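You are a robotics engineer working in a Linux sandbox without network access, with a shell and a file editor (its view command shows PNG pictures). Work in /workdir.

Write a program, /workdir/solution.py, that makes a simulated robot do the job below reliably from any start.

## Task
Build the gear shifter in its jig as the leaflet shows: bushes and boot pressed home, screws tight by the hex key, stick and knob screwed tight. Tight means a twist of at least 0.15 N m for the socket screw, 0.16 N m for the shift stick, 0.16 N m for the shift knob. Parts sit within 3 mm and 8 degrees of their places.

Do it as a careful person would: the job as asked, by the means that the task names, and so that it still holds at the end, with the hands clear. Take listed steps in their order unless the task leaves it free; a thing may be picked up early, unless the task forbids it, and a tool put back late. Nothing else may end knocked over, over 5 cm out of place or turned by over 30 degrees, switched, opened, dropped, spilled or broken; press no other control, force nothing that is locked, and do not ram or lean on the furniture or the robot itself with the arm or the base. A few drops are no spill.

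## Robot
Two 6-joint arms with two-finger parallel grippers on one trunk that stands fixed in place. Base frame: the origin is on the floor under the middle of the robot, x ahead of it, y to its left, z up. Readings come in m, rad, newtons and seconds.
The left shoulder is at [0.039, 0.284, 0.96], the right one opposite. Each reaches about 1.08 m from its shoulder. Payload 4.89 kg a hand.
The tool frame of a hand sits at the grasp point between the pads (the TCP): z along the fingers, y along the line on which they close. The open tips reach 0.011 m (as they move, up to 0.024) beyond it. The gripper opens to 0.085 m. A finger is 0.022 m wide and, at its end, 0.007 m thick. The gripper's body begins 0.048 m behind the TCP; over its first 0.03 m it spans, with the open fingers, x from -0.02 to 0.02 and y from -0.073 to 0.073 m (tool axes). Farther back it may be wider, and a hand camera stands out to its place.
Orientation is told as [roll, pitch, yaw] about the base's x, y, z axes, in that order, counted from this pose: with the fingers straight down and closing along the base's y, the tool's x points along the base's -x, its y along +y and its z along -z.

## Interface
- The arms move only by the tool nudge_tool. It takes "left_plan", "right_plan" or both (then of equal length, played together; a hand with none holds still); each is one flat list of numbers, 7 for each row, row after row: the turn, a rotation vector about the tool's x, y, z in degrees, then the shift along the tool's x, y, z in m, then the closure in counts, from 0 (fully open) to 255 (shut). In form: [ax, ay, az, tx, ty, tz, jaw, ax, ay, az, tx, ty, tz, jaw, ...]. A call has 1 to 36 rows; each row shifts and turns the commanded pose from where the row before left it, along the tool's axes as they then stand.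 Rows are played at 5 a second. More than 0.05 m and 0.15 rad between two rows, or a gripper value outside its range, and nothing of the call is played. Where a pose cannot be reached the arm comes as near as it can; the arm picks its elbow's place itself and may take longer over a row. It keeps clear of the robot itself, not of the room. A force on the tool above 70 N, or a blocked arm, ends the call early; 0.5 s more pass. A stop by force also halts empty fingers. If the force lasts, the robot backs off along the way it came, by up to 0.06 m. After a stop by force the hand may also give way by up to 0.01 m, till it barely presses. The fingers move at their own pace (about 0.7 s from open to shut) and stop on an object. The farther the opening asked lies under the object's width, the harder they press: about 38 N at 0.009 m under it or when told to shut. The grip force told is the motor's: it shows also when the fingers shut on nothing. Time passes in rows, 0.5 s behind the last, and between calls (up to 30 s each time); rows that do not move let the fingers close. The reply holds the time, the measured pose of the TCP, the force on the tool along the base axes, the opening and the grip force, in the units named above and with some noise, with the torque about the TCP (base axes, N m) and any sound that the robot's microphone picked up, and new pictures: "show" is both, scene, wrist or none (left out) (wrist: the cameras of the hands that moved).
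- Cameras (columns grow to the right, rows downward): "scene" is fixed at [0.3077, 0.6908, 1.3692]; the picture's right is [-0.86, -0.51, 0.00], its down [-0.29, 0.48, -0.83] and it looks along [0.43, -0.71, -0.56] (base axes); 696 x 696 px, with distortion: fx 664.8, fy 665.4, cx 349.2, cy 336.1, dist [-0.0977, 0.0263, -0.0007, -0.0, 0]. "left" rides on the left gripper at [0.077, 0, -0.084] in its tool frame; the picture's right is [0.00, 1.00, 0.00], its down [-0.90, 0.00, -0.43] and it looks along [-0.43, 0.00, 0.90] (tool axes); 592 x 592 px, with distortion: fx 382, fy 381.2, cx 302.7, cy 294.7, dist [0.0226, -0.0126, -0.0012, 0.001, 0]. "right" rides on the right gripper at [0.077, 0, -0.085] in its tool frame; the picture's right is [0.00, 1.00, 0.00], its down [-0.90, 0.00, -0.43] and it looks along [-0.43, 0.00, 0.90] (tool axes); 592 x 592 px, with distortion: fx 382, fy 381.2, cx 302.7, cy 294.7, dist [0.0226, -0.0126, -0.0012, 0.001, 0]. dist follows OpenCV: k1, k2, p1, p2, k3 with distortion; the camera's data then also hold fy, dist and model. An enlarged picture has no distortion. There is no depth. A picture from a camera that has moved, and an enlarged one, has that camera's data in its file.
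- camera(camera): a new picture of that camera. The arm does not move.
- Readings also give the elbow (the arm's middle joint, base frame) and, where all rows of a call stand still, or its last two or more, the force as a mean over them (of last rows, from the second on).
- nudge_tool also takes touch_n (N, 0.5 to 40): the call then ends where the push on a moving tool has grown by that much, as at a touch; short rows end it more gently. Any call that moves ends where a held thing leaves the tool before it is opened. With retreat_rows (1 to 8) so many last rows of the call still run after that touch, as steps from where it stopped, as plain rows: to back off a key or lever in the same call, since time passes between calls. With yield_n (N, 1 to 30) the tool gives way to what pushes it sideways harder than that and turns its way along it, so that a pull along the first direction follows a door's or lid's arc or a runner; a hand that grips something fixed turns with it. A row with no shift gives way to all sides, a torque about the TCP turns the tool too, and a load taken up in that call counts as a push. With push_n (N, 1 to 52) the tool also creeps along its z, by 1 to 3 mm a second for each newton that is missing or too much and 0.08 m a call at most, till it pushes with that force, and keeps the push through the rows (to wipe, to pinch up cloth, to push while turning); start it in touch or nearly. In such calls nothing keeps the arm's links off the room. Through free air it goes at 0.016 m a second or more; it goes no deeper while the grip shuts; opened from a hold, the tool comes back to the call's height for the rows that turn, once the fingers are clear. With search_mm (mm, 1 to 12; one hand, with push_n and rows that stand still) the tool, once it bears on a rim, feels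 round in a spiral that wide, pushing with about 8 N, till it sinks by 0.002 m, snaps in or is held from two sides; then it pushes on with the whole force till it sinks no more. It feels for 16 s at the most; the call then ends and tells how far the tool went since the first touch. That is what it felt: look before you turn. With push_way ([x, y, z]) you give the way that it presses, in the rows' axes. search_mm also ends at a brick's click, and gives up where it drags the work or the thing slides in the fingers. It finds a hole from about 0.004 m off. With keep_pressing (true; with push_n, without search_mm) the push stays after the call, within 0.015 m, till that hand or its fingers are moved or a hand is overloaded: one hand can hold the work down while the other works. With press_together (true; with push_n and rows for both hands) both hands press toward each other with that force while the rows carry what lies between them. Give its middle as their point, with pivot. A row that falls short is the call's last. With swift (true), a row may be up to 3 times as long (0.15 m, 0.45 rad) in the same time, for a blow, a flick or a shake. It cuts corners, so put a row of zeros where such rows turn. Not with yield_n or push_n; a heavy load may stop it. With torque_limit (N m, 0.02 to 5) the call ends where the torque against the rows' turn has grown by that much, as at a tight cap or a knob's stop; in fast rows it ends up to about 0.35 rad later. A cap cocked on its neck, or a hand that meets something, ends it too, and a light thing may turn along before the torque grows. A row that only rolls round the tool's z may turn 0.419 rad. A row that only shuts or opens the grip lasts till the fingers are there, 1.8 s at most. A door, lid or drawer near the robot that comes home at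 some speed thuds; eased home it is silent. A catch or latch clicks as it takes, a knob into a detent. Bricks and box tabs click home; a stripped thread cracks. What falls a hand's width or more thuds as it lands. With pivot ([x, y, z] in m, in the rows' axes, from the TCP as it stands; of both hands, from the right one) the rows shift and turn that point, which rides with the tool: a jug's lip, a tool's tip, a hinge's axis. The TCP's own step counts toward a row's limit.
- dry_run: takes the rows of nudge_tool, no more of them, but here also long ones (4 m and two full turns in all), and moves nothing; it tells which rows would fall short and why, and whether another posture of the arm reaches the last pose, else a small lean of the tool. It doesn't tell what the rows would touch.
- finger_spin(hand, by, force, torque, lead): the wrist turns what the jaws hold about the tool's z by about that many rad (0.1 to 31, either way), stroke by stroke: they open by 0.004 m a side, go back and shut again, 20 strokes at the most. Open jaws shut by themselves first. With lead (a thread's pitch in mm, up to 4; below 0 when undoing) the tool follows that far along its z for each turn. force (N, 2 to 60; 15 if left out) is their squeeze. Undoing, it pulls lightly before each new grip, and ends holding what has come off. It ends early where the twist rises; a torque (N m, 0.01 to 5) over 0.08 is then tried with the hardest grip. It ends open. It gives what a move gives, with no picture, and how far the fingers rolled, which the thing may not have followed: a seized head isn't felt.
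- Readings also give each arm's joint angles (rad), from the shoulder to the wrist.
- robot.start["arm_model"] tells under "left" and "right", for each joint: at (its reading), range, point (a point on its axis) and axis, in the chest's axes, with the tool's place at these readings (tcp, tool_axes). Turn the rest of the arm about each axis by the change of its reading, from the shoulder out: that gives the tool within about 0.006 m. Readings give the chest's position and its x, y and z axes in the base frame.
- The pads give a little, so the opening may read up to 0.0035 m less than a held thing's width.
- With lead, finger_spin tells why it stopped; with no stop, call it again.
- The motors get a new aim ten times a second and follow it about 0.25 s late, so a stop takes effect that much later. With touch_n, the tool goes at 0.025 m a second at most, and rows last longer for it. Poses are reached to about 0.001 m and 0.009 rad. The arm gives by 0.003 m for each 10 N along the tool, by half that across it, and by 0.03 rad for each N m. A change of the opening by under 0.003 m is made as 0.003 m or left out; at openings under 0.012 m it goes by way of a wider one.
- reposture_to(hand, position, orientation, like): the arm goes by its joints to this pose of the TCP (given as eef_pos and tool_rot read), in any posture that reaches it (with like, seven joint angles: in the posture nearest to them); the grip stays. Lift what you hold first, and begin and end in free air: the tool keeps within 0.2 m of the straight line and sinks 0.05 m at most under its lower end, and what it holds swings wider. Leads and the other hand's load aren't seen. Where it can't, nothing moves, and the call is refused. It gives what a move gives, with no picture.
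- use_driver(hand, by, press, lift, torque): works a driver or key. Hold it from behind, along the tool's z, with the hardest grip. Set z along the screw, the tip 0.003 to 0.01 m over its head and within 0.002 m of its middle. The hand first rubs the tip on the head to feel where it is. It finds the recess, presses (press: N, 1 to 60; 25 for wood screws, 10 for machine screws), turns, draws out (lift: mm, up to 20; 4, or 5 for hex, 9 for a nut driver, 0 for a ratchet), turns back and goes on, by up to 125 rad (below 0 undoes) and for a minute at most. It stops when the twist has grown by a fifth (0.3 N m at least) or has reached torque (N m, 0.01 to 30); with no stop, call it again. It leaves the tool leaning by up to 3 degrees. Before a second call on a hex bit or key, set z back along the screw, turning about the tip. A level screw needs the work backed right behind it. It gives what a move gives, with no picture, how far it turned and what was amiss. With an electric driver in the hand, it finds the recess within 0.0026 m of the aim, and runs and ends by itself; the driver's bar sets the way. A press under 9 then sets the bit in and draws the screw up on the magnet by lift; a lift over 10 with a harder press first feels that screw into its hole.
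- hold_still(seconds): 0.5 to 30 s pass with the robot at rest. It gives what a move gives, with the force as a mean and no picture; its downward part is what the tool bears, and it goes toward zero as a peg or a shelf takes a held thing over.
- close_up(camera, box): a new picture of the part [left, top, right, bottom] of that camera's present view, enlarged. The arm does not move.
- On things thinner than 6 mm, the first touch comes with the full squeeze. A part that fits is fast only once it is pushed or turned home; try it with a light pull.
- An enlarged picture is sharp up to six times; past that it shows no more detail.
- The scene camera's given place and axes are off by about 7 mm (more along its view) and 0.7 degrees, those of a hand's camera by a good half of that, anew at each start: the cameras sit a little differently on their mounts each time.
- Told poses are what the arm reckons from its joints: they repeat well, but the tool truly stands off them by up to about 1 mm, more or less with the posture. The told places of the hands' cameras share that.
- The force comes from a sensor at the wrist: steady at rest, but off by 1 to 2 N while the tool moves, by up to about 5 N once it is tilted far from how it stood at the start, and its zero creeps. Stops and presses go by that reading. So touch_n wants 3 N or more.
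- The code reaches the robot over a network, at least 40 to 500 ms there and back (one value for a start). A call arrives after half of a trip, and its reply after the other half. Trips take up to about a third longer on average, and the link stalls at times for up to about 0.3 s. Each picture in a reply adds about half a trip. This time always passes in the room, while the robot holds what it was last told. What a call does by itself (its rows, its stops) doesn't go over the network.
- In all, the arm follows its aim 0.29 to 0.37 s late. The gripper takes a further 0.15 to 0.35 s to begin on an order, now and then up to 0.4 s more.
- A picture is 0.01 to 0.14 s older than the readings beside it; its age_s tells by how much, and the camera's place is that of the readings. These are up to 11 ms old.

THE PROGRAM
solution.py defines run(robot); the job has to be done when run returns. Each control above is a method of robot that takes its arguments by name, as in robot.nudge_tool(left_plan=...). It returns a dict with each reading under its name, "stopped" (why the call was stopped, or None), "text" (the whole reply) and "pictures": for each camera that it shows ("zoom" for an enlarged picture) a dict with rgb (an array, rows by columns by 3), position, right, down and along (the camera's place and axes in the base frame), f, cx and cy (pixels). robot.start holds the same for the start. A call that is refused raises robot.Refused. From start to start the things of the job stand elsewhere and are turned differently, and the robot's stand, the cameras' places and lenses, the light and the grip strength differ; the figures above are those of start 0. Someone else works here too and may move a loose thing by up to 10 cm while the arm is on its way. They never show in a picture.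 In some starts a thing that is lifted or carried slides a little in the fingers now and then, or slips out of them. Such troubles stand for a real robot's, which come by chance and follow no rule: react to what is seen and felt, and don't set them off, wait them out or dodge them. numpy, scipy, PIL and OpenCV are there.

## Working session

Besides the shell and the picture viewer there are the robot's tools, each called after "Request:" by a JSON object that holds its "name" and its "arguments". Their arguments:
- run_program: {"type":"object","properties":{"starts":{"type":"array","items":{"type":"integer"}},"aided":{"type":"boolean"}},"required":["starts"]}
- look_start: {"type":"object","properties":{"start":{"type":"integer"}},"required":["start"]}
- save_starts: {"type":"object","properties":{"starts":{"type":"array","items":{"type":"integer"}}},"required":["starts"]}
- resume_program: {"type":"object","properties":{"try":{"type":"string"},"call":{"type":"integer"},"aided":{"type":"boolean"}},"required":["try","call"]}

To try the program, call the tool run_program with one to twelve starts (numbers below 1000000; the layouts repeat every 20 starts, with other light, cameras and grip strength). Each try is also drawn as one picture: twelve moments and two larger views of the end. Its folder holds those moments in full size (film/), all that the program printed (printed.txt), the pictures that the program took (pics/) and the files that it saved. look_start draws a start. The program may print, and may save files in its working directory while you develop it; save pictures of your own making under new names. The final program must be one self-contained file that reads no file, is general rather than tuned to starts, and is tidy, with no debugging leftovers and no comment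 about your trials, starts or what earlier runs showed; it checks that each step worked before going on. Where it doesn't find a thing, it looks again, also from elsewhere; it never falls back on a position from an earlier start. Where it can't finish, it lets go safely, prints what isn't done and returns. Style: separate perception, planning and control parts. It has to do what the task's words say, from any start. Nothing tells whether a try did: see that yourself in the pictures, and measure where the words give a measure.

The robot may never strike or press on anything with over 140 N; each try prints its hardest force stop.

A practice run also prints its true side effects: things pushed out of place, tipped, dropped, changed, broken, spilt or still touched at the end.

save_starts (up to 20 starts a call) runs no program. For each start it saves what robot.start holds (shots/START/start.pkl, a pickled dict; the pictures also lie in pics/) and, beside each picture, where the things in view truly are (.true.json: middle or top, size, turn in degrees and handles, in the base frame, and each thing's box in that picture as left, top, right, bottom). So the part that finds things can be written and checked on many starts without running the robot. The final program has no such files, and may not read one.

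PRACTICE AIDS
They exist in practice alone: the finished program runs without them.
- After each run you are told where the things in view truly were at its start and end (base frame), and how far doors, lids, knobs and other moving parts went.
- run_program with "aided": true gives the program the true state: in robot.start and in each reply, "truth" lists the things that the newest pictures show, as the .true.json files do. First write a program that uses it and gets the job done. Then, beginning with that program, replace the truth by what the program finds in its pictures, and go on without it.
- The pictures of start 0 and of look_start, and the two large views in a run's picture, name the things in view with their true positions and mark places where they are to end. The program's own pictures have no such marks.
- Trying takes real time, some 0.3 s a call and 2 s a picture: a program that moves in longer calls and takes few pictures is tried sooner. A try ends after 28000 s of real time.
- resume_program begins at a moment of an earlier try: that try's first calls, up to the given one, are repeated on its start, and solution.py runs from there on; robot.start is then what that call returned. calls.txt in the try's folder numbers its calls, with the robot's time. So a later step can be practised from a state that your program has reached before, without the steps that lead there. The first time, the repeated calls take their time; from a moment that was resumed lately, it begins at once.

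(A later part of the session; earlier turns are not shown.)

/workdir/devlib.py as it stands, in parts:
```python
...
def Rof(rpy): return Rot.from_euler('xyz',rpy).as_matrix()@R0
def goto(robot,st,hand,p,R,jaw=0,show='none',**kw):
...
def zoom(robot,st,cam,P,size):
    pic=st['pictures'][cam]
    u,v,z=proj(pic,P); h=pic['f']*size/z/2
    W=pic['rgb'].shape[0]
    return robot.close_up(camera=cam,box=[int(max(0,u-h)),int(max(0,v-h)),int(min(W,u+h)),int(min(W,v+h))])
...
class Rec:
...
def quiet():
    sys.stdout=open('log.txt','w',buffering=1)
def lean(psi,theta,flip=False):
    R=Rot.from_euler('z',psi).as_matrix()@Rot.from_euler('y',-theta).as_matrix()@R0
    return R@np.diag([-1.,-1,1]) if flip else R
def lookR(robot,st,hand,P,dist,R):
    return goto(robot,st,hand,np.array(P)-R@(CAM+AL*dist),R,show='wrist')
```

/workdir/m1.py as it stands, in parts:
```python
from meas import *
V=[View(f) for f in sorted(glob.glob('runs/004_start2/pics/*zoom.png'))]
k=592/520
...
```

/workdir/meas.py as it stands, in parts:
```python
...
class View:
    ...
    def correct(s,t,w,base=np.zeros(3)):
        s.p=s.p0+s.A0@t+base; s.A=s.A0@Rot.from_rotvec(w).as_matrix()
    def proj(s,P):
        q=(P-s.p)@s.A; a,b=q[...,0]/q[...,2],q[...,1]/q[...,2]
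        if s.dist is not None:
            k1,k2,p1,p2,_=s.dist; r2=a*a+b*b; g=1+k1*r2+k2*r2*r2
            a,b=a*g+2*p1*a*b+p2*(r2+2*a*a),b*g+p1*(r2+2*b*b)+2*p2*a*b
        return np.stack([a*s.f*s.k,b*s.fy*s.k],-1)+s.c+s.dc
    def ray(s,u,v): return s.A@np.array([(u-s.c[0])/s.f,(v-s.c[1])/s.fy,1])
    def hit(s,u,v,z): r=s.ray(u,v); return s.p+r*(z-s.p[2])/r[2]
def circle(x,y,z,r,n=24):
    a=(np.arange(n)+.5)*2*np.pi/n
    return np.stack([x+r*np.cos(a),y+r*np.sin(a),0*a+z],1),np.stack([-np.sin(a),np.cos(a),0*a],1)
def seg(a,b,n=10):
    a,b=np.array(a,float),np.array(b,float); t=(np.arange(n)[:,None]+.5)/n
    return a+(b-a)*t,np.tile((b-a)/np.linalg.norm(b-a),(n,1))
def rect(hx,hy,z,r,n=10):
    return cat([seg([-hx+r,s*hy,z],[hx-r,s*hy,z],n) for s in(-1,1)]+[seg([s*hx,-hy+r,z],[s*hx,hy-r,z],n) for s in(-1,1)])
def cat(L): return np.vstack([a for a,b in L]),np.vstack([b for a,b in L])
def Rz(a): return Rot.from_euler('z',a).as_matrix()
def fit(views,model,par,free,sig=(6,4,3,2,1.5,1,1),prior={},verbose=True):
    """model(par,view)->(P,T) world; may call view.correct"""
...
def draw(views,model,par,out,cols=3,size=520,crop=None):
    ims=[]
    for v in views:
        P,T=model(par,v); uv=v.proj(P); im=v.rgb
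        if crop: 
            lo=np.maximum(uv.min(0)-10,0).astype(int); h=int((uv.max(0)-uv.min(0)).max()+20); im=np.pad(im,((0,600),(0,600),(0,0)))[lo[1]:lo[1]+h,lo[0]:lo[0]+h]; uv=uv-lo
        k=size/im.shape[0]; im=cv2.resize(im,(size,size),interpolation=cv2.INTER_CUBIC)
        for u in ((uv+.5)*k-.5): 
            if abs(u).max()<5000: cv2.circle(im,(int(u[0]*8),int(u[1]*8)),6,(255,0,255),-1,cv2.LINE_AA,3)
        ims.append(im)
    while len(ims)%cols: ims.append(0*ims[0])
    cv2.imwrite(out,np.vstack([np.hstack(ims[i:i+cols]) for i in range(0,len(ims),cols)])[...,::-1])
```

View /workdir/view/a.png

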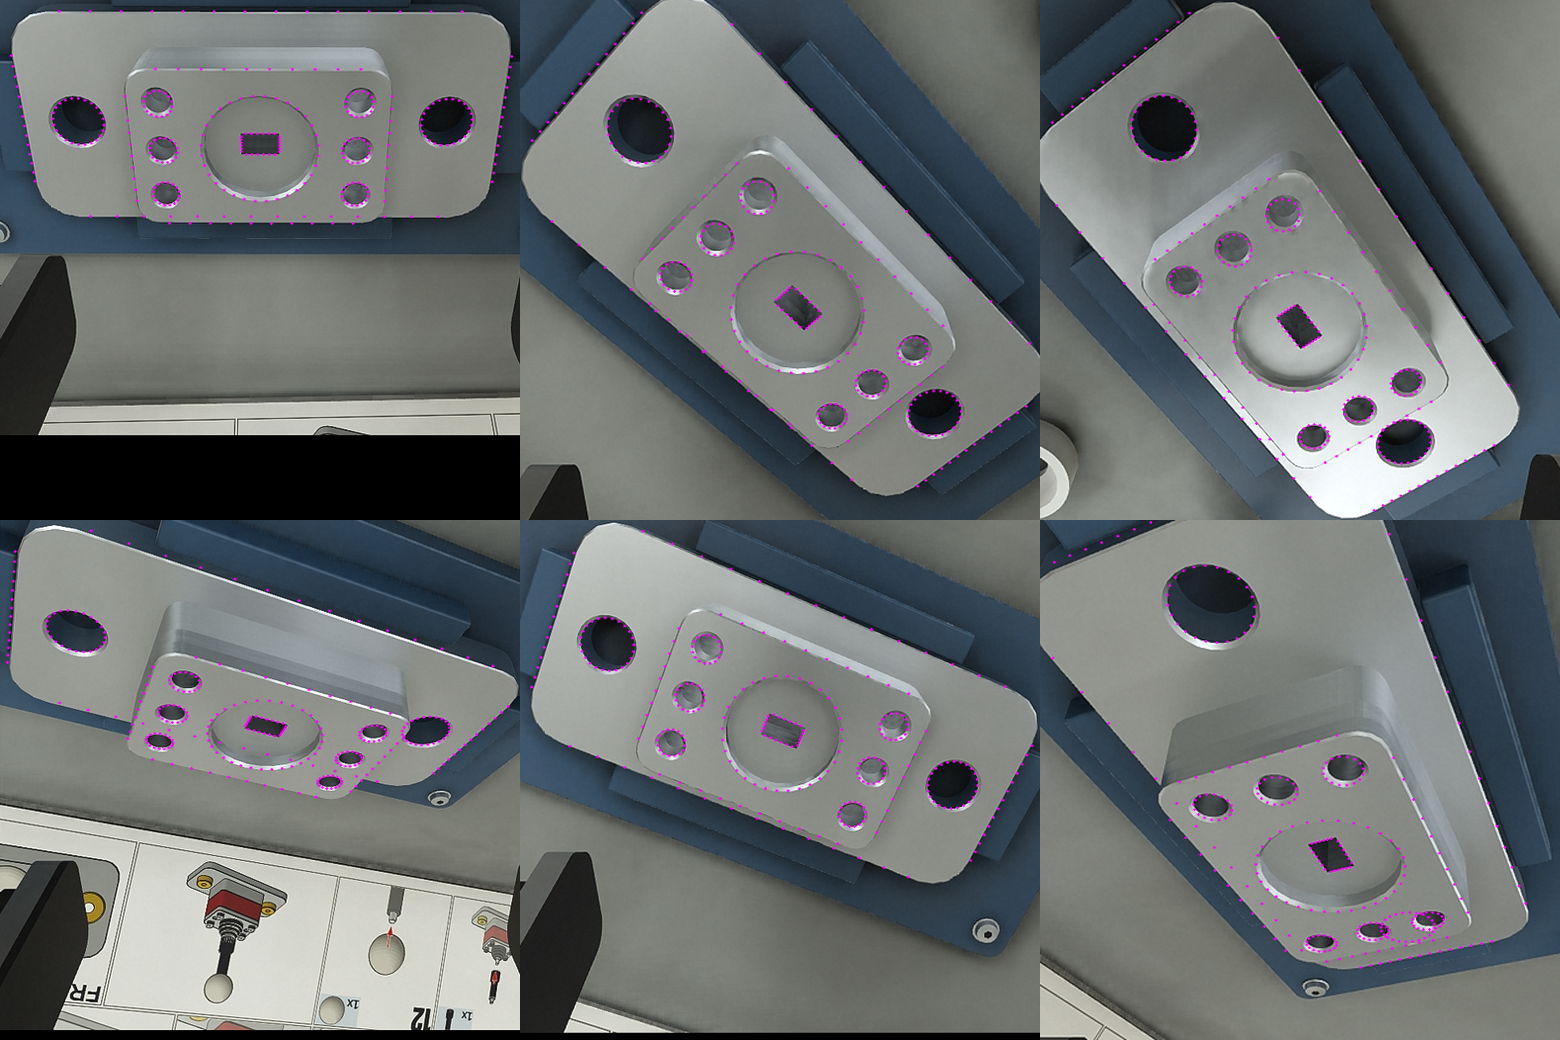

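```bash
cd /workdir; cat >> meas.py <<'E'
def revolve(prof,cam,n=32,sil=True,skip=()):
    """prof: list of (r,z) around the outline with the solid on the left of travel (outside going up). Returns points, tangents, visibility"""
    prof=np.array(prof,float); L=[];vis=[]
    d=np.diff(prof,axis=0); ln=np.linalg.norm(d,axis=1); N=np.stack([d[:,1],-d[:,0]],1)/np.maximum(ln,1e-9)[:,None]
    a=(np.arange(n)+.5)*2*np.pi/n; e=np.stack([np.cos(a),np.sin(a)],1)
    for i,(r,z) in enumerate(prof):
        if i in skip or r==0: continue
        P,T=circle(0,0,z,r,n); w=cam-P; f=np.zeros(n,bool)
        for j in (i-1,i):
            if 0<=j<len(N): f|=((w[:,:2]*e).sum(1)*N[j,0]+w[:,2]*N[j,1])>0
        L.append((P,T)); vis.append(f)
    if sil:
      for j in range(len(N)):
        if ln[j]<2.5 or N[j,0]<0.3: continue
        (r0,z0),(r1,z1)=prof[j],prof[j+1]; D=np.hypot(*cam[:2]); c=(r0*N[j,0]-(cam[2]-z0)*N[j,1])/(N[j,0]*D)
        for s in(-1,1):
            b=np.arctan2(cam[1],cam[0])+s*np.arccos(np.clip(c,-1,1)); u=np.array([np.cos(b),np.sin(b)]); m=8
            L.append(seg([*(r0*u),z0],[*(r1*u),z1],m)); vis.append(np.full(m,abs(c)<1))
    P,T=cat(L); return P,T,np.concatenate(vis)
def sphere(z,r,cam,n=32):
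    c=np.array([0,0,z]); w=cam-c; D=np.linalg.norm(w); w=w/D; u=np.cross(w,[0,0,1]); u/=np.linalg.norm(u); v=np.cross(w,u)
    a=(np.arange(n)[:,None]+.5)*2*np.pi/n; rr=r*np.sqrt(1-r*r/D/D)
    return c+w*r*r/D+rr*(np.cos(a)*u+np.sin(a)*v),-np.sin(a)*u+np.cos(a)*v,np.ones(n,bool)
def hide(P,vis):
    P=P.copy(); P[~vis]+=[0,4000,0]; return P
E
cat > m3.py <<'E'
from meas import *
import pickle
Z=sorted(glob.glob('runs/003_start2/pics/*zoom.png'))
names=['cup','cup',None,'cap','col','col','pla','pla','boo','boo']
V=[]
for f,n in zip(Z,names):
    if n: v=View(f); v.part=n; V.append(v)
def holes(p,n,z,ch):
    L=[]
    for s in(-1,1):
        for t in(-1,0,1):
            x=s*(p['hx'] if t else p['px']); r=p[n+('hr' if t else 'pr')]
            L+=[circle(x,t*p['hy'],z,r+p[n+'hc'],16),circle(x,t*p['hy'],z-p[n+'hc'],r,16)]
    return cat(L)
def model(p,v):
    v.correct(np.array([p['tx'],p['ty'],p['tz']])/1000,np.radians([p['wx'],p['wy'],p['wz']]))
    n=v.part; k=V.index(v); R=Rz(np.radians(p.get(n+'yaw',0))); o=np.array([p[n+'x']+p['dx%d'%k],p[n+'y']+p['dy%d'%k],740+p['dz%d'%k]]); cam=R.T@(v.p*1000-o)
    g=lambda k:p[n+k]
    if not hasattr(v,'vis'): v.vis=None
    if n=='cup': P,T,vis=revolve([(g('R'),.5),(g('R'),g('H')),(g('r1'),g('H')),(g('r2'),g('z2'))],cam)
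    if n=='cap': P,T,vis=revolve([(g('R'),.5),(g('R'),g('H')-g('c')),(g('R')-g('c'),g('H')),(g('r1'),g('H'))],cam)
    if n=='boo': P,T,vis=revolve([(g('R'),.5),(g('R'),g('z1')),(g('r2'),g('z2')),(g('r3'),g('z3')),(g('r4'),g('z4')),(g('r5'),g('z5')),(g('r6'),g('H')),(g('r7'),g('H'))],cam)
    if n=='col':
        P,T=cat([holes(p,n,g('H'),0),circle(0,0,g('H'),g('R')+g('c'),32),circle(0,0,g('H')-g('c'),g('R'),32),rect(42,28,g('H')-g('e'),7),rect(42-g('e'),28-g('e'),g('H'),7)]); vis=np.ones(len(P),bool)
    if n=='pla':
        P,T,vis=revolve([(g('R'),g('H')),(g('R'),g('B')-g('c')),(g('R')-g('c'),g('B')),(g('r')+g('d'),g('B')),(g('r'),g('B')-g('d'))],cam)
        P2,T2=cat([holes(p,n,g('H'),0),rect(42,28,g('H')-g('e'),7),rect(42-g('e'),28-g('e'),g('H'),7)]); P,T=cat([(P,T),(P2,T2)]); vis=np.r_[vis,np.ones(len(P2),bool)]
    if v.vis is None: v.vis=vis
    return hide((P@R.T+o),v.vis)/1000,T@R.T
par=dict(tx=0,ty=0,tz=0,wx=0,wy=0,wz=0,hx=31.7,px=31.2,hy=16.3,
 cupx=707,cupy=-42,cupR=18,cupH=15,cupr1=13.7,cupr2=7.5,cupz2=4,
 capx=908,capy=409,capR=18,capH=15,capc=.8,capr1=7.5,
 colx=837,coly=257,colyaw=-104,colH=31,colR=18.3,colc=.8,cole=.6,colhr=4.4,colpr=4.3,colhc=.8,
 plax=684,play=52,playaw=-130,plaH=6,plaB=14,plaR=14,plac=1,plar=9,plad=.8,plae=.6,plahr=4.4,plapr=4.3,plahc=.8,
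 boox=743,booy=223,booR=21,booz1=7,boor2=17,booz2=10,boor3=18.5,booz3=13,boor4=12.5,booz4=17,boor5=14,booz5=20,boor6=10,booH=25,boor7=7.7)
dd=['d%s%d'%(a,i) for i in range(len(V)) for a in 'xyz']; par.update({k:0 for k in dd})
cal=['tx','ty','tz','wx','wy','wz']; pos=[k for k in par if k[3:] in('x','y','yaw')]
pr={k:(0,4) for k in cal[:3]}; pr.update({k:(0,.5) for k in cal[3:]}); pr.update({k:(par[k],.2) for k in pos}); pr.update({k:(0,.1) for k in dd})
par=fit(V,model,par,cal+pos,sig=(30,20,14,10,8,6,4),prior=pr)
par=fit(V,model,par,cal+pos+dd,sig=(6,4,3),prior=pr)
pr.update({k:(par[k],.03) for k in ('cupH','capH','colH','plaB','booH')})
par=fit(V,model,par,list(par),sig=(6,5,4,3,2,1.5,1),prior=pr)
draw(V,model,par,'view/a.png',crop=True)
E
time python3 m3.py | tail -1
```

```text
rms px 1.590 support 0.614 {'tx': 0.41, 'ty': -0.62, 'tz': 1.61, 'wx': -0.06, 'wy': 0.18, 'wz': 0.19, 'cupx': 707.13, 'cupy': -42.17, 'capx': 908.97, 'capy': 409.17, 'colx': 836.62, 'coly': 257.01, 'colyaw': -103.58, 'plax': 684.03, 'play': 51.94, 'playaw': -129.85, 'boox': 743.28, 'booy': 223.06, 'dx0': 0.01, 'dy0': 0.01, 'dz0': -1.23, 'dx1': 1.26, 'dy1': -0.04, 'dz1': -1.09, 'dx2': 0.02, 'dy2': 0.03, 'dz2': -0.94, 'dx3': -0.09, 'dy3': 0.07, 'dz3': 0.04, 'dx4': 0.03, 'dy4': -0.07, 'dz4': -0.02, 'dx5': 0.46, 'dy5': -0.14, 'dz5': 0.59, 'dx6': -0.04, 'dy6': 0.08, 'dz6': 1.87, 'dx7': 0.01, 'dy7': -0.62, 'dz7': 0.69, 'dx8': 0.73, 'dy8': 0.05, 'dz8': -0.02}Traceback (most recent call last):
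  File "/workdir/m3.py", line 42, in <module>
    par=fit(V,model,par,list(par),sig=(6,5,4,3,2,1.5,1),prior=pr)
  File "/workdir/meas.py", line 57, in fit
    r=least_squares(res,[par[k] for k in free],loss='cauchy',f_scale=sg/2,x_scale='jac',max_nfev=8)
    return func(*args, **kwargs)
    result = trf(vector_fun.fun, vector_fun.jac, x0, f0, J0, lb, ub, ftol, xtol,
                 gtol, max_nfev, x_scale, loss_function, tr_solver,
                 tr_options.copy(), verbose, callback=callback_wrapped)
    return trf_no_bounds(
        fun, jac, x0, f0, J0, ftol, xtol, gtol, max_nfev, x_scale,
        loss_function, tr_solver, tr_options, verbose, callback=callback)
    f_new = fun(x_new)
    self._update_fun()
    ~~~~~~~~~~~~~~~~^^
    self.f = self.fun_wrapped(xp_copy(self.x))
             ~~~~~~~~~~~~~~~~^^^^^^^^^^^^^^^^^
    return np.atleast_1d(self.fun(x))
                         ~~~~~~~~^^^
    return self.f(x, *self.args, **self.kwargs)
           ~~~~~~^^^^^^^^^^^^^^^^^^^^^^^^^^^^^^
  File "/workdir/meas.py", line 54, in res
    out.append(((v.proj(model(p,v)[0])-q)*n).sum(1)*w)
                        ~~~~~^^^^^
  File "/workdir/m3.py", line 29, in model
    return hide((P@R.T+o),v.vis)/1000,T@R.T
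           ~~~~^^^^^^^^^^^^^^^^^
  File "/workdir/meas.py", line 98, in hide
    P=P.copy(); P[~vis]+=[0,4000,0]; return P
                ~^^^^^^
IndexError: boolean index did not match indexed array along axis 0; size of axis is 336 but size of corresponding boolean axis is 352

real	0m10.162s
user	0m14.553s
sys	0m0.149s
```

View /workdir/view/a.png

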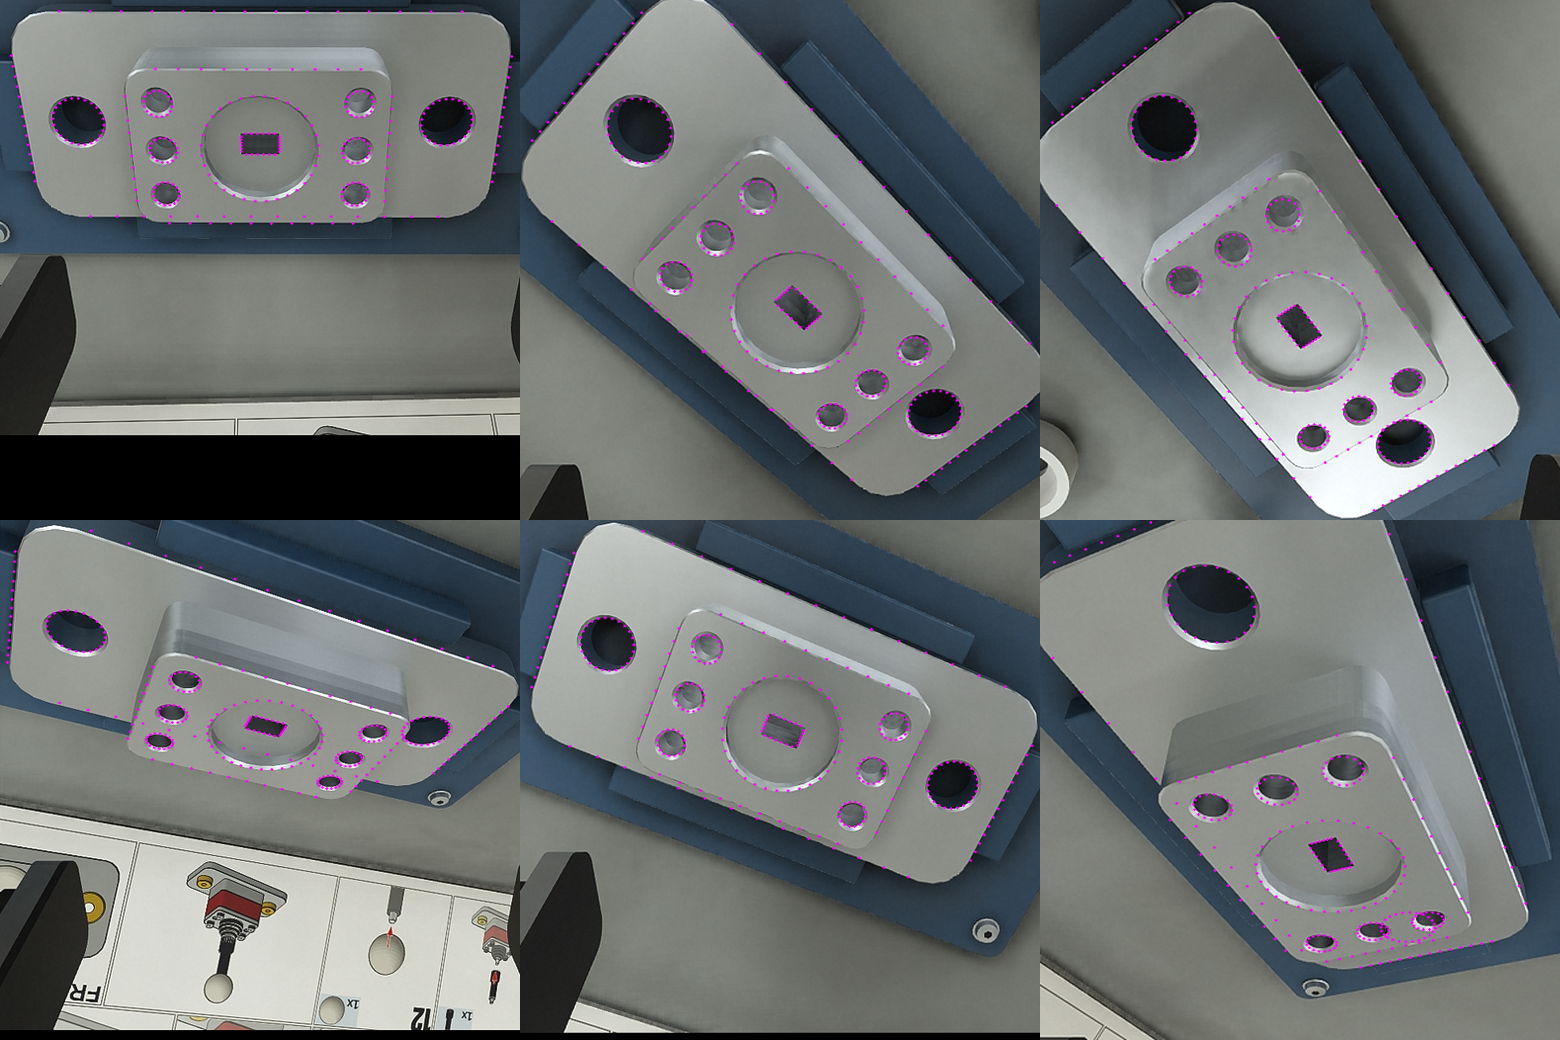

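```bash
cd /workdir; python3 - <<'E'
s=open('meas.py').read()
s=s.replace("        if ln[j]<2.5 or N[j,0]<0.3: continue\n","").replace("c=(r0*N[j,0]-(cam[2]-z0)*N[j,1])/(N[j,0]*D)","c=(r0*N[j,0]-(cam[2]-z0)*N[j,1])/(max(N[j,0],1e-3)*D)").replace("vis.append(np.full(m,abs(c)<1))","vis.append(np.full(m,abs(c)<1 and ln[j]>2.5 and N[j,0]>.3))")
s=s.replace("out.append(((v.proj(model(p,v)[0])-q)*n).sum(1)*w)","e=((v.proj(model(p,v)[0])-q)*n).sum(1)/(sg/2); out.append(np.sign(e)*np.sqrt(np.log1p(e*e))*w*min(sg/2,1))")
s=s.replace("loss='cauchy',f_scale=sg/2,x_scale='jac',max_nfev=8","x_scale='jac',max_nfev=5")
open('meas.py','w').write(s)
E
sed -i "s/draw(V,model,par,'view\/a.png',crop=True)/draw(V,model,par,'view\/a.png',crop=True,size=450)/" m3.py
sed -i "s/        if crop: /        uv=uv[(uv>-50).all(1)\&(uv<650).all(1)]\n        if crop:/" meas.py
time python3 m3.py | tail -1 | sed "s/'d[xyz][0-9]*': [-0-9.]*,\? \?//g"
```

```text
rms px 0.272 support 0.617 {'tx': 0.74, 'ty': -0.82, 'tz': -0.16, 'wx': -0.16, 'wy': 0.09, 'wz': 0.37, 'hx': 32.02, 'px': 32.02, 'hy': 17.03, 'cupx': 707.33, 'cupy': -42.12, 'cupR': 18.02, 'cupH': 15.0, 'cupr1': 13.85, 'cupr2': 7.42, 'cupz2': 4.16, 'capx': 908.22, 'capy': 409.19, 'capR': 18.02, 'capH': 15.01, 'capc': 0.83, 'capr1': 7.55, 'colx': 836.64, 'coly': 257.06, 'colyaw': -103.84, 'colH': 30.96, 'colR': 18.49, 'colc': 0.98, 'cole': 0.01, 'colhr': 4.4, 'colpr': 4.2, 'colhc': 0.02, 'plax': 684.53, 'play': 52.04, 'playaw': -130.24, 'plaH': 6.82, 'plaB': 14.03, 'plaR': 13.81, 'plac': -0.02, 'plar': 9.96, 'plad': -0.02, 'plae': -0.14, 'plahr': 4.42, 'plapr': 4.22, 'plahc': 0.01, 'boox': 743.19, 'booy': 222.84, 'booR': 21.03, 'booz1': 8.99, 'boor2': 17.02, 'booz2': 12.58, 'boor3': 18.53, 'booz3': 14.94, 'boor4': 12.51, 'booz4': 16.78, 'boor5':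 14.51, 'booz5': 20.93, 'boor6': 10.52, 'booH': 24.99, 'boor7': 7.65, }
real	0m31.601s
user	0m37.454s
sys	0m0.196s
```

View /workdir/view/a.png

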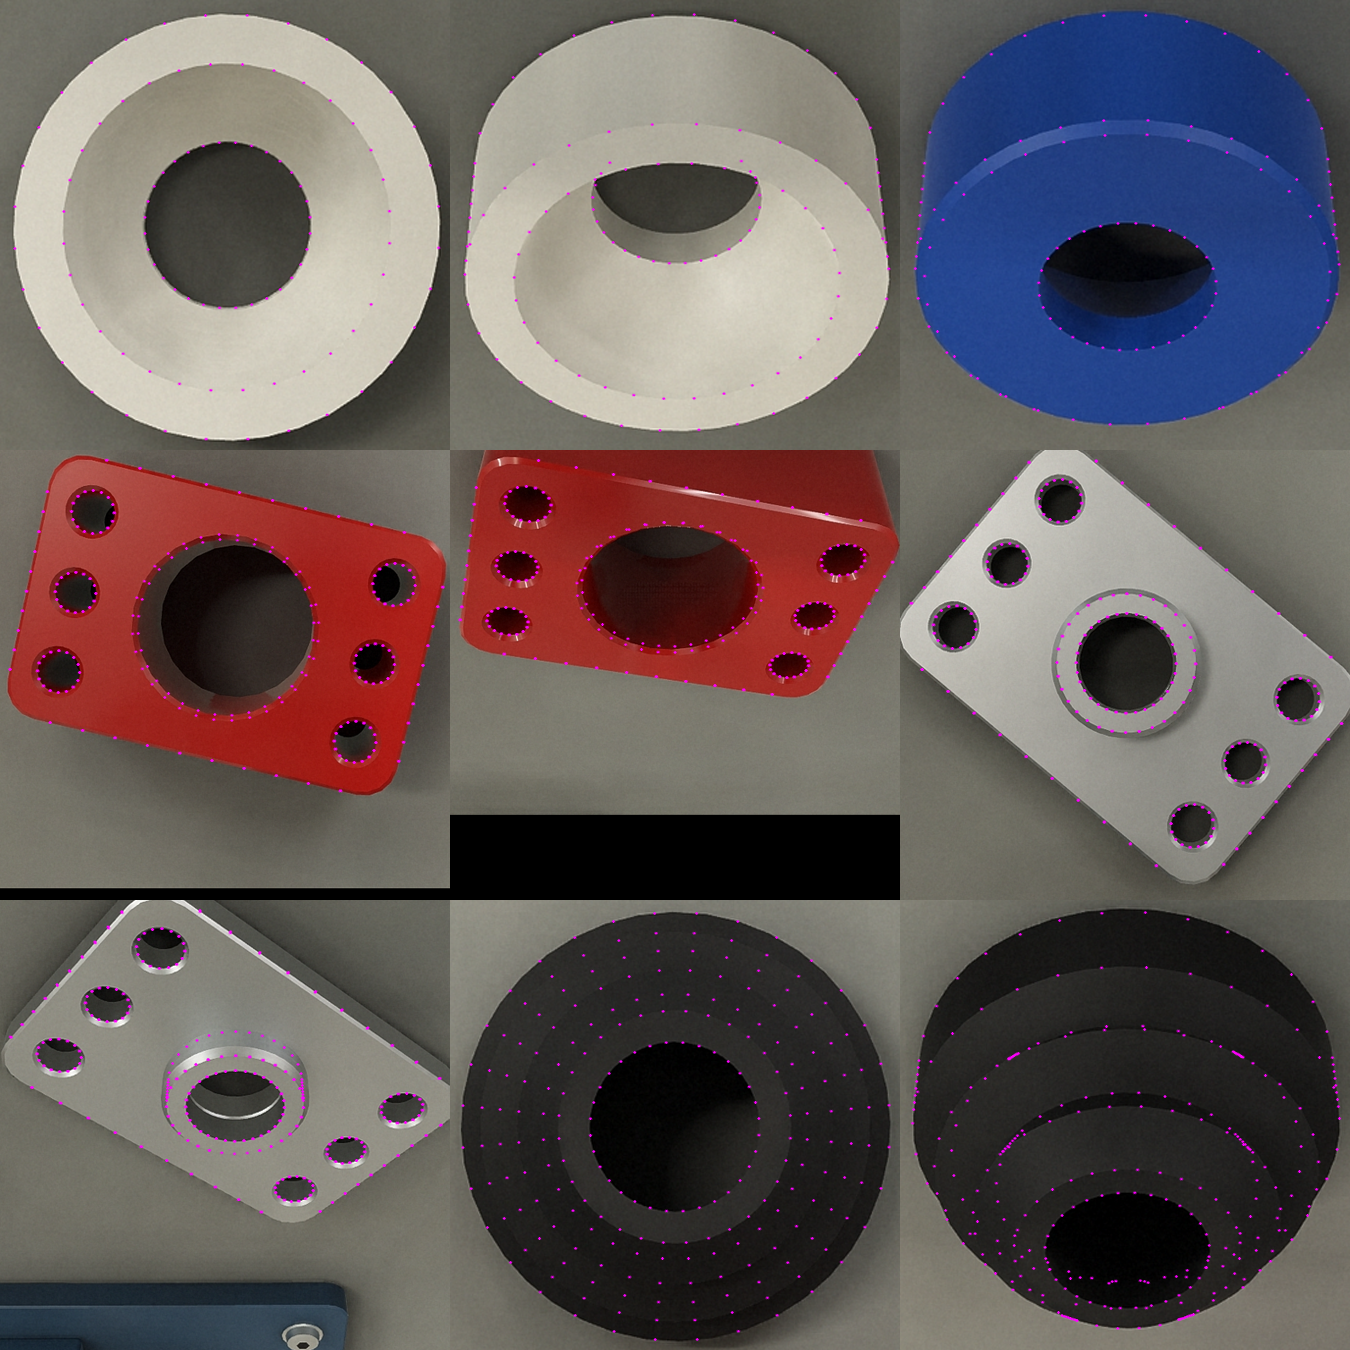

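```bash
cd /workdir; cat > m2.py <<'E'
from meas import *
import pickle
V=[View(f) for f in sorted(glob.glob('runs/004_start2/pics/*zoom.png'))]
def model(p,v):
    v.correct(np.array([p['tx'],p['ty'],p['tz']])/1000,np.radians([p['wx'],p['wy'],p['wz']]),np.array([p.get('d%s%d'%(a,V.index(v)),0) for a in 'xyz'])/1000); v.k=1+p['k']/100; v.dc=np.array([p['cu'],p['cv']])
    L=[]
    for s in(-1,1):
        for t in(-1,0,1):
            r=p['hr'] if t else p['pr']
            L+=[circle(s*32,t*17,0,r+.9,16),circle(s*32,t*17,-.9,r,16)]
        L+=[circle(s*p['bx'],0,p['fz'],p['br']+1),circle(s*p['bx'],0,p['fz']-1,p['br'])]
        for t in (-1,1): L+=[circle(s*p['jx'],t*p['jy'],p['jz'],1.9,8)]
    L+=[circle(0,0,0,p['rr']+1,32),circle(0,0,-1,p['rr'],32),rect(p['sx'],p['sy'],p['sz'],.6,6),rect(p['fx'],p['fy'],p['fz']-1,14,14),rect(p['fx']-1,p['fy']-1,p['fz'],14,14),rect(p['ux'],p['uy'],-.8,7),rect(p['ux']-.8,p['uy']-.8,0,7),rect(p['gx'],p['gy'],p['gz'],10)]
    P,T=cat(L); R=Rz(np.radians(p['yaw']))
    return (P@R.T+[p['x'],p['y'],p['z']])/1000,T@R.T
par={'x': 829.88, 'y': -39.84, 'z': 781, 'yaw': 90.0, 'tx': -2.12, 'ty': -1.76, 'tz': -4, 'wx': 0.37, 'wy': 0.3, 'wz': -0.41, 'hr': 4.2, 'pr': 4.2, 'bx': 67, 'fz': -22, 'br': 9.2, 'rr': 18.4, 'sx': 6.4, 'sy': 3.9, 'sz': -4.5, 'fx': 85, 'fy': 40, 'ux': 42, 'uy': 28,'k':0,'cu':0,'cv':0,'jx':110,'jy':54,'jz':-28,'gx':120,'gy':64,'gz':-32}
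cal=['tx','ty','tz','wx','wy','wz']
pr={k:(0,4) for k in cal[:3]}
par=fit(V,model,par,['x','y','z','yaw']+cal,sig=(6,4,3),prior=pr)
geo=['hr','pr','bx','fz','br','rr','sx','sy','sz','fx','fy','ux','uy','jx','jy','jz','gx','gy','gz']
par=fit(V,model,par,['x','y','z','yaw']+cal+geo,sig=(5,4,3,2,1.5,1,1),prior=pr)
par=fit(V,model,par,['x','y','z','yaw']+cal+['k','cu','cv'],sig=(1.5,1,1),prior=pr)
par.update(k=0,cu=-.0,cv=0)
dd=['d%s%d'%(a,i) for i in range(len(V)) for a in 'xyz']
par.update({k:0 for k in dd}); pr.update({k:(0,.15) for k in dd})
par=fit(V,model,par,['x','y','z','yaw']+cal+geo+dd,sig=(2,1.5,1,1),prior=pr)
draw([V[i] for i in (1,7)],model,par,'view/a.png',cols=2,size=750)
pickle.dump(par,open('base.pkl','wb'))
E
time python3 m2.py
```

```text
rms px 0.602 support 0.788 {'x': 829.68, 'y': -39.53, 'z': 780.97, 'yaw': 90.07, 'tx': -1.82, 'ty': -1.97, 'tz': -2.4, 'wx': 0.28, 'wy': 0.23, 'wz': -0.26}
rms px 0.336 support 0.697 {'x': 829.69, 'y': -39.56, 'z': 780.8, 'yaw': 90.04, 'tx': -1.67, 'ty': -2.07, 'tz': -2.59, 'wx': 0.28, 'wy': 0.19, 'wz': -0.2, 'hr': 4.08, 'pr': 4.17, 'bx': 66.02, 'fz': -21.99, 'br': 9.12, 'rr': 18.18, 'sx': 6.35, 'sy': 3.84, 'sz': -4.95, 'fx': 85.65, 'fy': 40.11, 'ux': 42.17, 'uy': 28.2, 'jx': 110.03, 'jy': 53.86, 'jz': -28.6, 'gx': 122.12, 'gy': 65.96, 'gz': -34.62}
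rms px 0.332 support 0.698 {'x': 829.69, 'y': -39.56, 'z': 780.76, 'yaw': 90.05, 'tx': -1.68, 'ty': -2.36, 'tz': -3.65, 'wx': 0.31, 'wy': 0.12, 'wz': -0.2, 'k': 0.55, 'cu': -0.85, 'cv': -1.18}
rms px 0.306 support 0.710 {'x': 829.69, 'y': -39.52, 'z': 781.01, 'yaw': 90.0, 'tx': -1.43, 'ty': -1.71, 'tz': -2.82, 'wx': 0.36, 'wy': 0.13, 'wz': -0.18, 'hr': 4.07, 'pr': 4.17, 'bx': 66.05, 'fz': -21.94, 'br': 9.11, 'rr': 18.17, 'sx': 6.34, 'sy': 3.84, 'sz': -4.96, 'fx': 85.24, 'fy': 40.09, 'ux': 42.22, 'uy': 28.23, 'jx': 109.73, 'jy': 53.77, 'jz': -28.32, 'gx': 121.64, 'gy': 65.6, 'gz': -34.32, 'dx0': 0.1, 'dy0': 0.14, 'dz0': 0.02, 'dx1': 0.02, 'dy1': 0.1, 'dz1': 0.12, 'dx2': -0.05, 'dy2': -0.1, 'dz2': 0.03, 'dx3': 0.01, 'dy3': 0.03, 'dz3': -0.07, 'dx4': 0.13, 'dy4': 0.05, 'dz4': -0.16, 'dx5': -0.12, 'dy5': 0.06, 'dz5': -0.11, 'dx6': -0.05, 'dy6': -0.04, 'dz6': -0.04, 'dx7': -0.03, 'dy7': -0.11, 'dz7': 0.03, 'dx8': -0.05, 'dy8': -0.08, 'dz8': -0.04, 'dx9': 0.05, 'dy9': -0.04, 'dz9': 0.22}
real	0m31.543s
user	0m35.220s
sys	0m0.209s
```

```bash
cd /workdir; python3 - <<'E'
import pickle,numpy as np
from devlib import *
for s in range(0,20,2):
    d=pickle.load(open(f'shots/{s}/start.pkl','rb')); o=[]
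    for h in('left','right'):
        p=d['pictures'][h]; R=Rof(d[h+'_tool_rot'])
        o.append(((R.T@(p['position']-d[h+'_eef_pos']))*1000).round(1)); o.append((R.T@p['along']).round(4))
    print(s,*o,p['f'],p['fy'],p['cx'],p['cy'],p['dist'][:2])
L=pickle.load(open('runs/004_start2/log.pkl','rb'))
am=pickle.load(open('shots/2/start.pkl','rb'))['arm_model']['right']
def fk(q):
    T=np.eye(4)
    for a,p,x,q1 in zip(am['at'],am['point'],am['axis'],q):
        if not any(x): continue
        R=Rot.from_rotvec(np.array(x)/np.linalg.norm(x)*(q1-a)).as_matrix(); M=np.eye(4); M[:3,:3]=R; M[:3,3]=p-R@p; T=T@M
    return T[:3,:3]@am['tcp']+T[:3,3]+[0,0,.96]
for n,kw,q,t in L[2:23]:
    if n=='nudge_tool' and q['pictures']:
        p=q['pictures']['right']; A=np.array([p['right'],p['down'],p['along']]).T
        R=A@np.array([[0,1,0],[-.9021,0,-.4315],[-.4315,0,.9021]])
        print(((p['position']-R@[.077,0,-.0843]-q['right_eef_pos'])*1000).round(2),(Rot.from_matrix(R@Rof(q['right_tool_rot']).T).as_rotvec()*1000).round(1),((fk(q['right_joint angles'])-q['right_eef_pos'])*1000).round(1))
E
```

```text
0 [ 76.7   0.3 -84.1] [-4.316e-01 -2.000e-04  9.021e-01] [ 77.8   0.4 -84.3] [-4.315e-01  1.000e-04  9.021e-01] 382.0 381.2 302.7 294.7 [ 0.0226 -0.0126]
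2 [ 76.2  -0.1 -84.4] [-0.4296 -0.001   0.903 ] [ 76.5   1.3 -84.5] [-0.4295 -0.0011  0.903 ] 382.0 381.2 302.7 294.7 [ 0.0226 -0.0126]
4 [ 77.6   0.4 -84.1] [-0.4305  0.0016  0.9026] [ 77.5  -0.8 -84.2] [-0.4307  0.0016  0.9025] 382.0 381.2 302.7 294.7 [ 0.0226 -0.0126]
6 [ 77.2   0.7 -84.3] [-4.297e-01 -1.000e-04  9.030e-01] [ 78.2  -0.8 -84.5] [-4.307e-01  8.000e-04  9.025e-01] 382.0 381.2 302.7 294.7 [ 0.0226 -0.0126]
8 [ 77.   -0.7 -84.5] [-4.315e-01 -5.000e-04  9.021e-01] [ 75.5  -0.5 -84.5] [-4.313e-01  3.000e-04  9.022e-01] 382.0 381.2 302.7 294.7 [ 0.0226 -0.0126]
10 [ 77.2   0.1 -84.3] [-4.297e-01 -7.000e-04  9.030e-01] [ 77.2  -1.3 -84.4] [-4.292e-01 -4.000e-04  9.031e-01] 382.0 381.2 302.7 294.7 [ 0.0226 -0.0126]
12 [ 76.9   0.3 -84.3] [-4.299e-01  1.000e-04  9.028e-01] [ 77.8  -1.2 -84.5] [-4.298e-01  5.000e-04  9.030e-01] 382.0 381.2 302.7 294.7 [ 0.0226 -0.0126]
14 [ 76.4   0.5 -84.3] [-4.279e-01  6.000e-04  9.039e-01] [ 77.7   1.  -84.4] [-4.284e-01  6.000e-04  9.037e-01] 382.0 381.2 302.7 294.7 [ 0.0226 -0.0126]
16 [ 76.9  -1.1 -84.3] [-0.4279  0.0011  0.9038] [ 75.2  -0.6 -84.1] [-0.4285  0.0011  0.9036] 382.0 381.2 302.7 294.7 [ 0.0226 -0.0126]
18 [ 76.8   0.6 -84.3] [-4.300e-01 -8.000e-04  9.028e-01] [ 78.2   0.3 -84.2] [-4.301e-01 -6.000e-04  9.028e-01] 382.0 381.2 302.7 294.7 [ 0.0226 -0.0126]
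[ 0.31  1.09 -0.04] [-1.9  1.8  0.5] [ 0.2 -0.3 -0. ]
[ 0.17  1.04 -0.03] [-1.9  1.5  1.2] [-0.4  0.9  0. ]
[ 0.26  0.96 -0.12] [-3.7  2.   1. ] [ 0.  -0.2  0.7]
[ 0.5   1.13 -0.04] [-1.8  1.3  0.1] [ 0.6 -0.   0.2]
[0.33 1.23 0.17] [0.4 1.8 1.1] [ 0.2 -0.2  0.4]
[ 0.46  0.86 -0.14] [-0.8  0.4 -0.3] [ 0.7 -0.6  0.4]
[ 0.43  1.15 -0.06] [0.1 1.  0.3] [0.1 0.  0.2]
[ 0.59  1.1  -0.08] [-2.2  3.7  0.1] [0.2 0.5 0.5]
[ 0.2   1.38 -0.  ] [-2.1  3.5  0.2] [-0.1  0.5  0.2]
[ 0.45  1.13 -0.38] [-1.5  1.4  0.6] [ 0.6 -0.4  0.3]
```

```bash
cd /workdir
python3 - <<'E'
import json,numpy as np
acc={}
for s in range(20):
    T={}
    for c in('scene','left','right'):
        for t in json.load(open(f'shots/{s}/pics/000_{c}.true.json'))['things']: T[(t['name'],tuple(t['centre']))]=t
    sc=np.array([k[1] for k in T if k[0]=='socket screw'])
    if len(sc)<4: continue
    o=sc.mean(0); a=np.radians([t['yaw'] for k,t in T.items() if k[0]=='socket screw'][0]); R=np.array([[np.cos(a),-np.sin(a)],[np.sin(a),np.cos(a)]])
    for k,t in T.items():
        if k[0].split()[-1] in('screw','pin','bush','ring','stick','knob','key'):
            q=R.T@(np.array(k[1][:2])-o[:2])*1000; acc.setdefault((k[0],round(q[0]/17.5)),[]).append(q)
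    if s in(13,15): print([t for k,t in T.items() if k[0]=='ball lever'])
for k,v in sorted(acc.items()): print(k,len(v),np.mean(v,0).round(1),np.std(v,0).round(1))
E
ls runs/003_start2/pics/*zoom.png | tail -8
```

```text
[{'name': 'ball lever', 'centre': [0.899, 0.092, 0.756], 'size': [0.026, 0.026, 0.101], 'yaw': -133.0, 'tilt': 104, 'foot_top_z': [0.727, 0.786]}]
[{'name': 'ball lever', 'centre': [0.664, 0.007, 0.751], 'size': [0.026, 0.026, 0.101], 'yaw': 75.0, 'tilt': 96, 'foot_top_z': [0.727, 0.774]}]
('brass thrust ring', 1) 20 [ 12.5 -48.1] [0.3 0.4]
('dowel pin', -8) 20 [-137.5    4. ] [0.3 0.8]
('dowel pin', -6) 20 [-102.6    4. ] [0.3 0.5]
('shift stick', -4) 20 [-72.4  60. ] [0.5 0.4]
('socket screw', -3) 20 [-52.5   0.1] [0.2 0.4]
('socket screw', -1) 20 [-17.5  -0.1] [0.2 0.3]
('socket screw', 1) 20 [17.5 -0. ] [0.2 0.2]
('socket screw', 3) 20 [52.5  0.1] [0.2 0.3]
('yellow mount bush', -7) 20 [-127.5  -48. ] [0.4 0.8]
('yellow mount bush', -4) 20 [-77.5 -47.9] [0.3 0.6]
runs/003_start2/pics/032_zoom.png
runs/003_start2/pics/034_zoom.png
runs/003_start2/pics/036_zoom.png
runs/003_start2/pics/037_zoom.png
runs/003_start2/pics/038_zoom.png
runs/003_start2/pics/039_zoom.png
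runs/003_start2/pics/042_zoom.png
runs/003_start2/pics/045_zoom.png
```

```bash
cd /workdir; cat > m4.py <<'E'
from meas import *
import pickle
B=pickle.load(open('base.pkl','rb'))
V=[View('runs/003_start2/pics/%03d_zoom.png'%i) for i in (32,34,36,37,38,39,42,45)]
for v in V: v.correct(np.array([B['tx'],B['ty'],B['tz']])/1000,np.radians([B['wx'],B['wy'],B['wz']]))
k=592/520; R=Rz(np.radians(-112)); O=np.array([782.25,-344,0])
def loc(P): return (R.T@(P*1000-O)).round(1)
def tri(L):
    A=np.zeros((3,3));b=np.zeros(3)
    for i,p in L:
        r=V[i].ray(p[0]*k,p[1]*k); r/=np.linalg.norm(r); M=np.eye(3)-np.outer(r,r); A+=M;b+=M@V[i].p
    return np.linalg.solve(A,b)
print('slot',loc(tri([(0,(380,400)),(1,(363,323))])))
print('keyhole',loc(tri([(0,(86,286)),(1,(90,266))])))
print('ring',loc(tri([(0,(211,121)),(1,(199,169))])))
print('pin',loc(tri([(0,(438,317)),(1,(426,304))])))
for p in [(130,38),(412,471),(520,195),(25,280),(60,190),(300,425),(470,330),(300,105)]: print('edge',loc(V[0].hit(p[0]*k,p[1]*k,.774)))
for p in [(367,390),(393,411),(372,390),(388,411)]: print('slot',loc(V[0].hit(p[0]*k,p[1]*k,.774)))
# points on the vertical plane through an axis
def onaxis(i,p,xy):
    v=V[i]; r=v.ray(p[0]*k,p[1]*k); a=np.array([*xy,0])/1000; n=a-v.p; n[2]=0; n/=np.linalg.norm(n); Q=v.p+r*((a-v.p)@n)/(r@n)
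    return round(np.cross(n,Q-a)[2]*1000,1),round(Q[2]*1000,1)
print('stick',[onaxis(2,p,(865,-299)) for p in [(218,125),(322,125),(218,185),(323,190),(233,210),(308,212),(235,383),(313,385),(254,395),(297,395),(276,438)]])
print('lever',[onaxis(6,p,(738,-136)) for p in [(244,90),(293,90),(216,195),(320,195),(239,235),(298,235),(237,428),(301,428),(246,440),(292,440),(269,487)]])
kx=(R@[42.5,60,0]+O)[:2]
print('key',[onaxis(3,p,kx) for p in [(193,40),(216,40),(160,200),(181,200),(200,297),(200,383),(290,335)]])
E
python3 m4.py
```

```text
slot [-131.6   57.7  771.3]
keyhole [ 44.8  60.1 771.7]
ring [ 12.5 -49.3 785. ]
pin [-138.3    1.7  787.2]
edge [ 72.5 -76.  774. ]
edge [-162.7   87.4  774. ]
edge [-159.   -77.5  774. ]
edge [ 76.9  69.3 774. ]
edge [ 77.3  15.7 774. ]
edge [-94.8  86.9 774. ]
edge [-162.3    2.1  774. ]
edge [-27.7 -77.4 774. ]
slot [-122.    54.7  774. ]
slot [-139.9   60.1  774. ]
slot [-124.6   53.7  774. ]
slot [-137.3   61.2  774. ]
stick [(np.float64(-11.7), np.float64(775.3)), (np.float64(14.9), np.float64(775.7)), (np.float64(-11.6), np.float64(792.6)), (np.float64(14.4), np.float64(794.4)), (np.float64(-7.9), np.float64(799.5)), (np.float64(10.5), np.float64(800.4)), (np.float64(-7.5), np.float64(843.1)), (np.float64(10.1), np.float64(843.8)), (np.float64(-3.2), np.float64(846.0)), (np.float64(6.4), np.float64(846.1)), (np.float64(1.5), np.float64(855.7))]
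lever [(np.float64(-5.5), np.float64(738.0)), (np.float64(7.0), np.float64(738.0)), (np.float64(-12.0), np.float64(768.7)), (np.float64(13.2), np.float64(768.7)), (np.float64(-6.3), np.float64(779.5)), (np.float64(7.7), np.float64(779.5)), (np.float64(-6.2), np.float64(826.2)), (np.float64(7.7), np.float64(826.2)), (np.float64(-4.2), np.float64(828.9)), (np.float64(5.7), np.float64(828.9)), (np.float64(0.8), np.float64(838.9))]
key [(np.float64(-5.2), np.float64(775.5)), (np.float64(2.2), np.float64(773.7)), (np.float64(-3.8), np.float64(834.5)), (np.float64(2.2), np.float64(833.5)), (np.float64(13.2), np.float64(862.2)), (np.float64(17.5), np.float64(885.8)), (np.float64(40.4), np.float64(870.1))]
```

```bash
cd /workdir
cat > solution.py <<'E'
import sys; sys.path.insert(0,'/workdir')
from devlib import *
def run(robot):
    quiet(); robot=Rec(robot); print(time.time())
    st=robot.start
    T={t['name']:t for t in st['truth']}
    if T['ball lever']['tilt']>10:
        st=goto(robot,st,'right',[0.72,-0.25,1.08],lean(0,-0.2),show='wrist')
        st=goto(robot,st,'left',[0.72,0.25,1.08],lean(0,-0.2),show='wrist')
        st=goto(robot,st,'right',[0.5,-0.4,1.08],lean(0,0))
        P=T['ball lever']['centre']
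        for psi,th in((0,-0.1),(1.2,0.1),(-1.2,0.1)):
            st=lookR(robot,st,'left',P,0.24,lean(psi,th)); zoom(robot,st,'left',P,0.14)
    else:
        K=np.array([0.821,-0.408,0.83])
        for psi,th in((0,0.7),(1.0,0.7),(-1.2,0.5),(0,-0.3)):
            st=lookR(robot,st,'right',K,0.25,lean(psi,th)); zoom(robot,st,'right',K,0.16)
        K=np.array([0.85,-0.32,0.80])
        for psi,th in((0,0.8),(1.0,0.5)):
            st=lookR(robot,st,'right',K,0.25,lean(psi,th)); zoom(robot,st,'right',K,0.14)
        K=np.array([0.88,-0.24,0.77])
        st=lookR(robot,st,'right',K,0.25,lean(0,0.2)); zoom(robot,st,'right',K,0.1)
        st=goto(robot,st,'right',[0.62,-0.1,1.0],lean(0,0))
        st=goto(robot,st,'left',[0.62,0.16,1.0],lean(-np.pi/2,1.1),show='wrist')
        st=goto(robot,st,'right',[0.62,-0.1,1.0],lean(np.pi/2,0)); robot.camera(camera='left')
        st=robot.nudge_tool(right_plan=[0,0,0,0,0,0,230],show='wrist'); robot.camera(camera='left')
    print(time.time())
E
```

```text
(no output)
```

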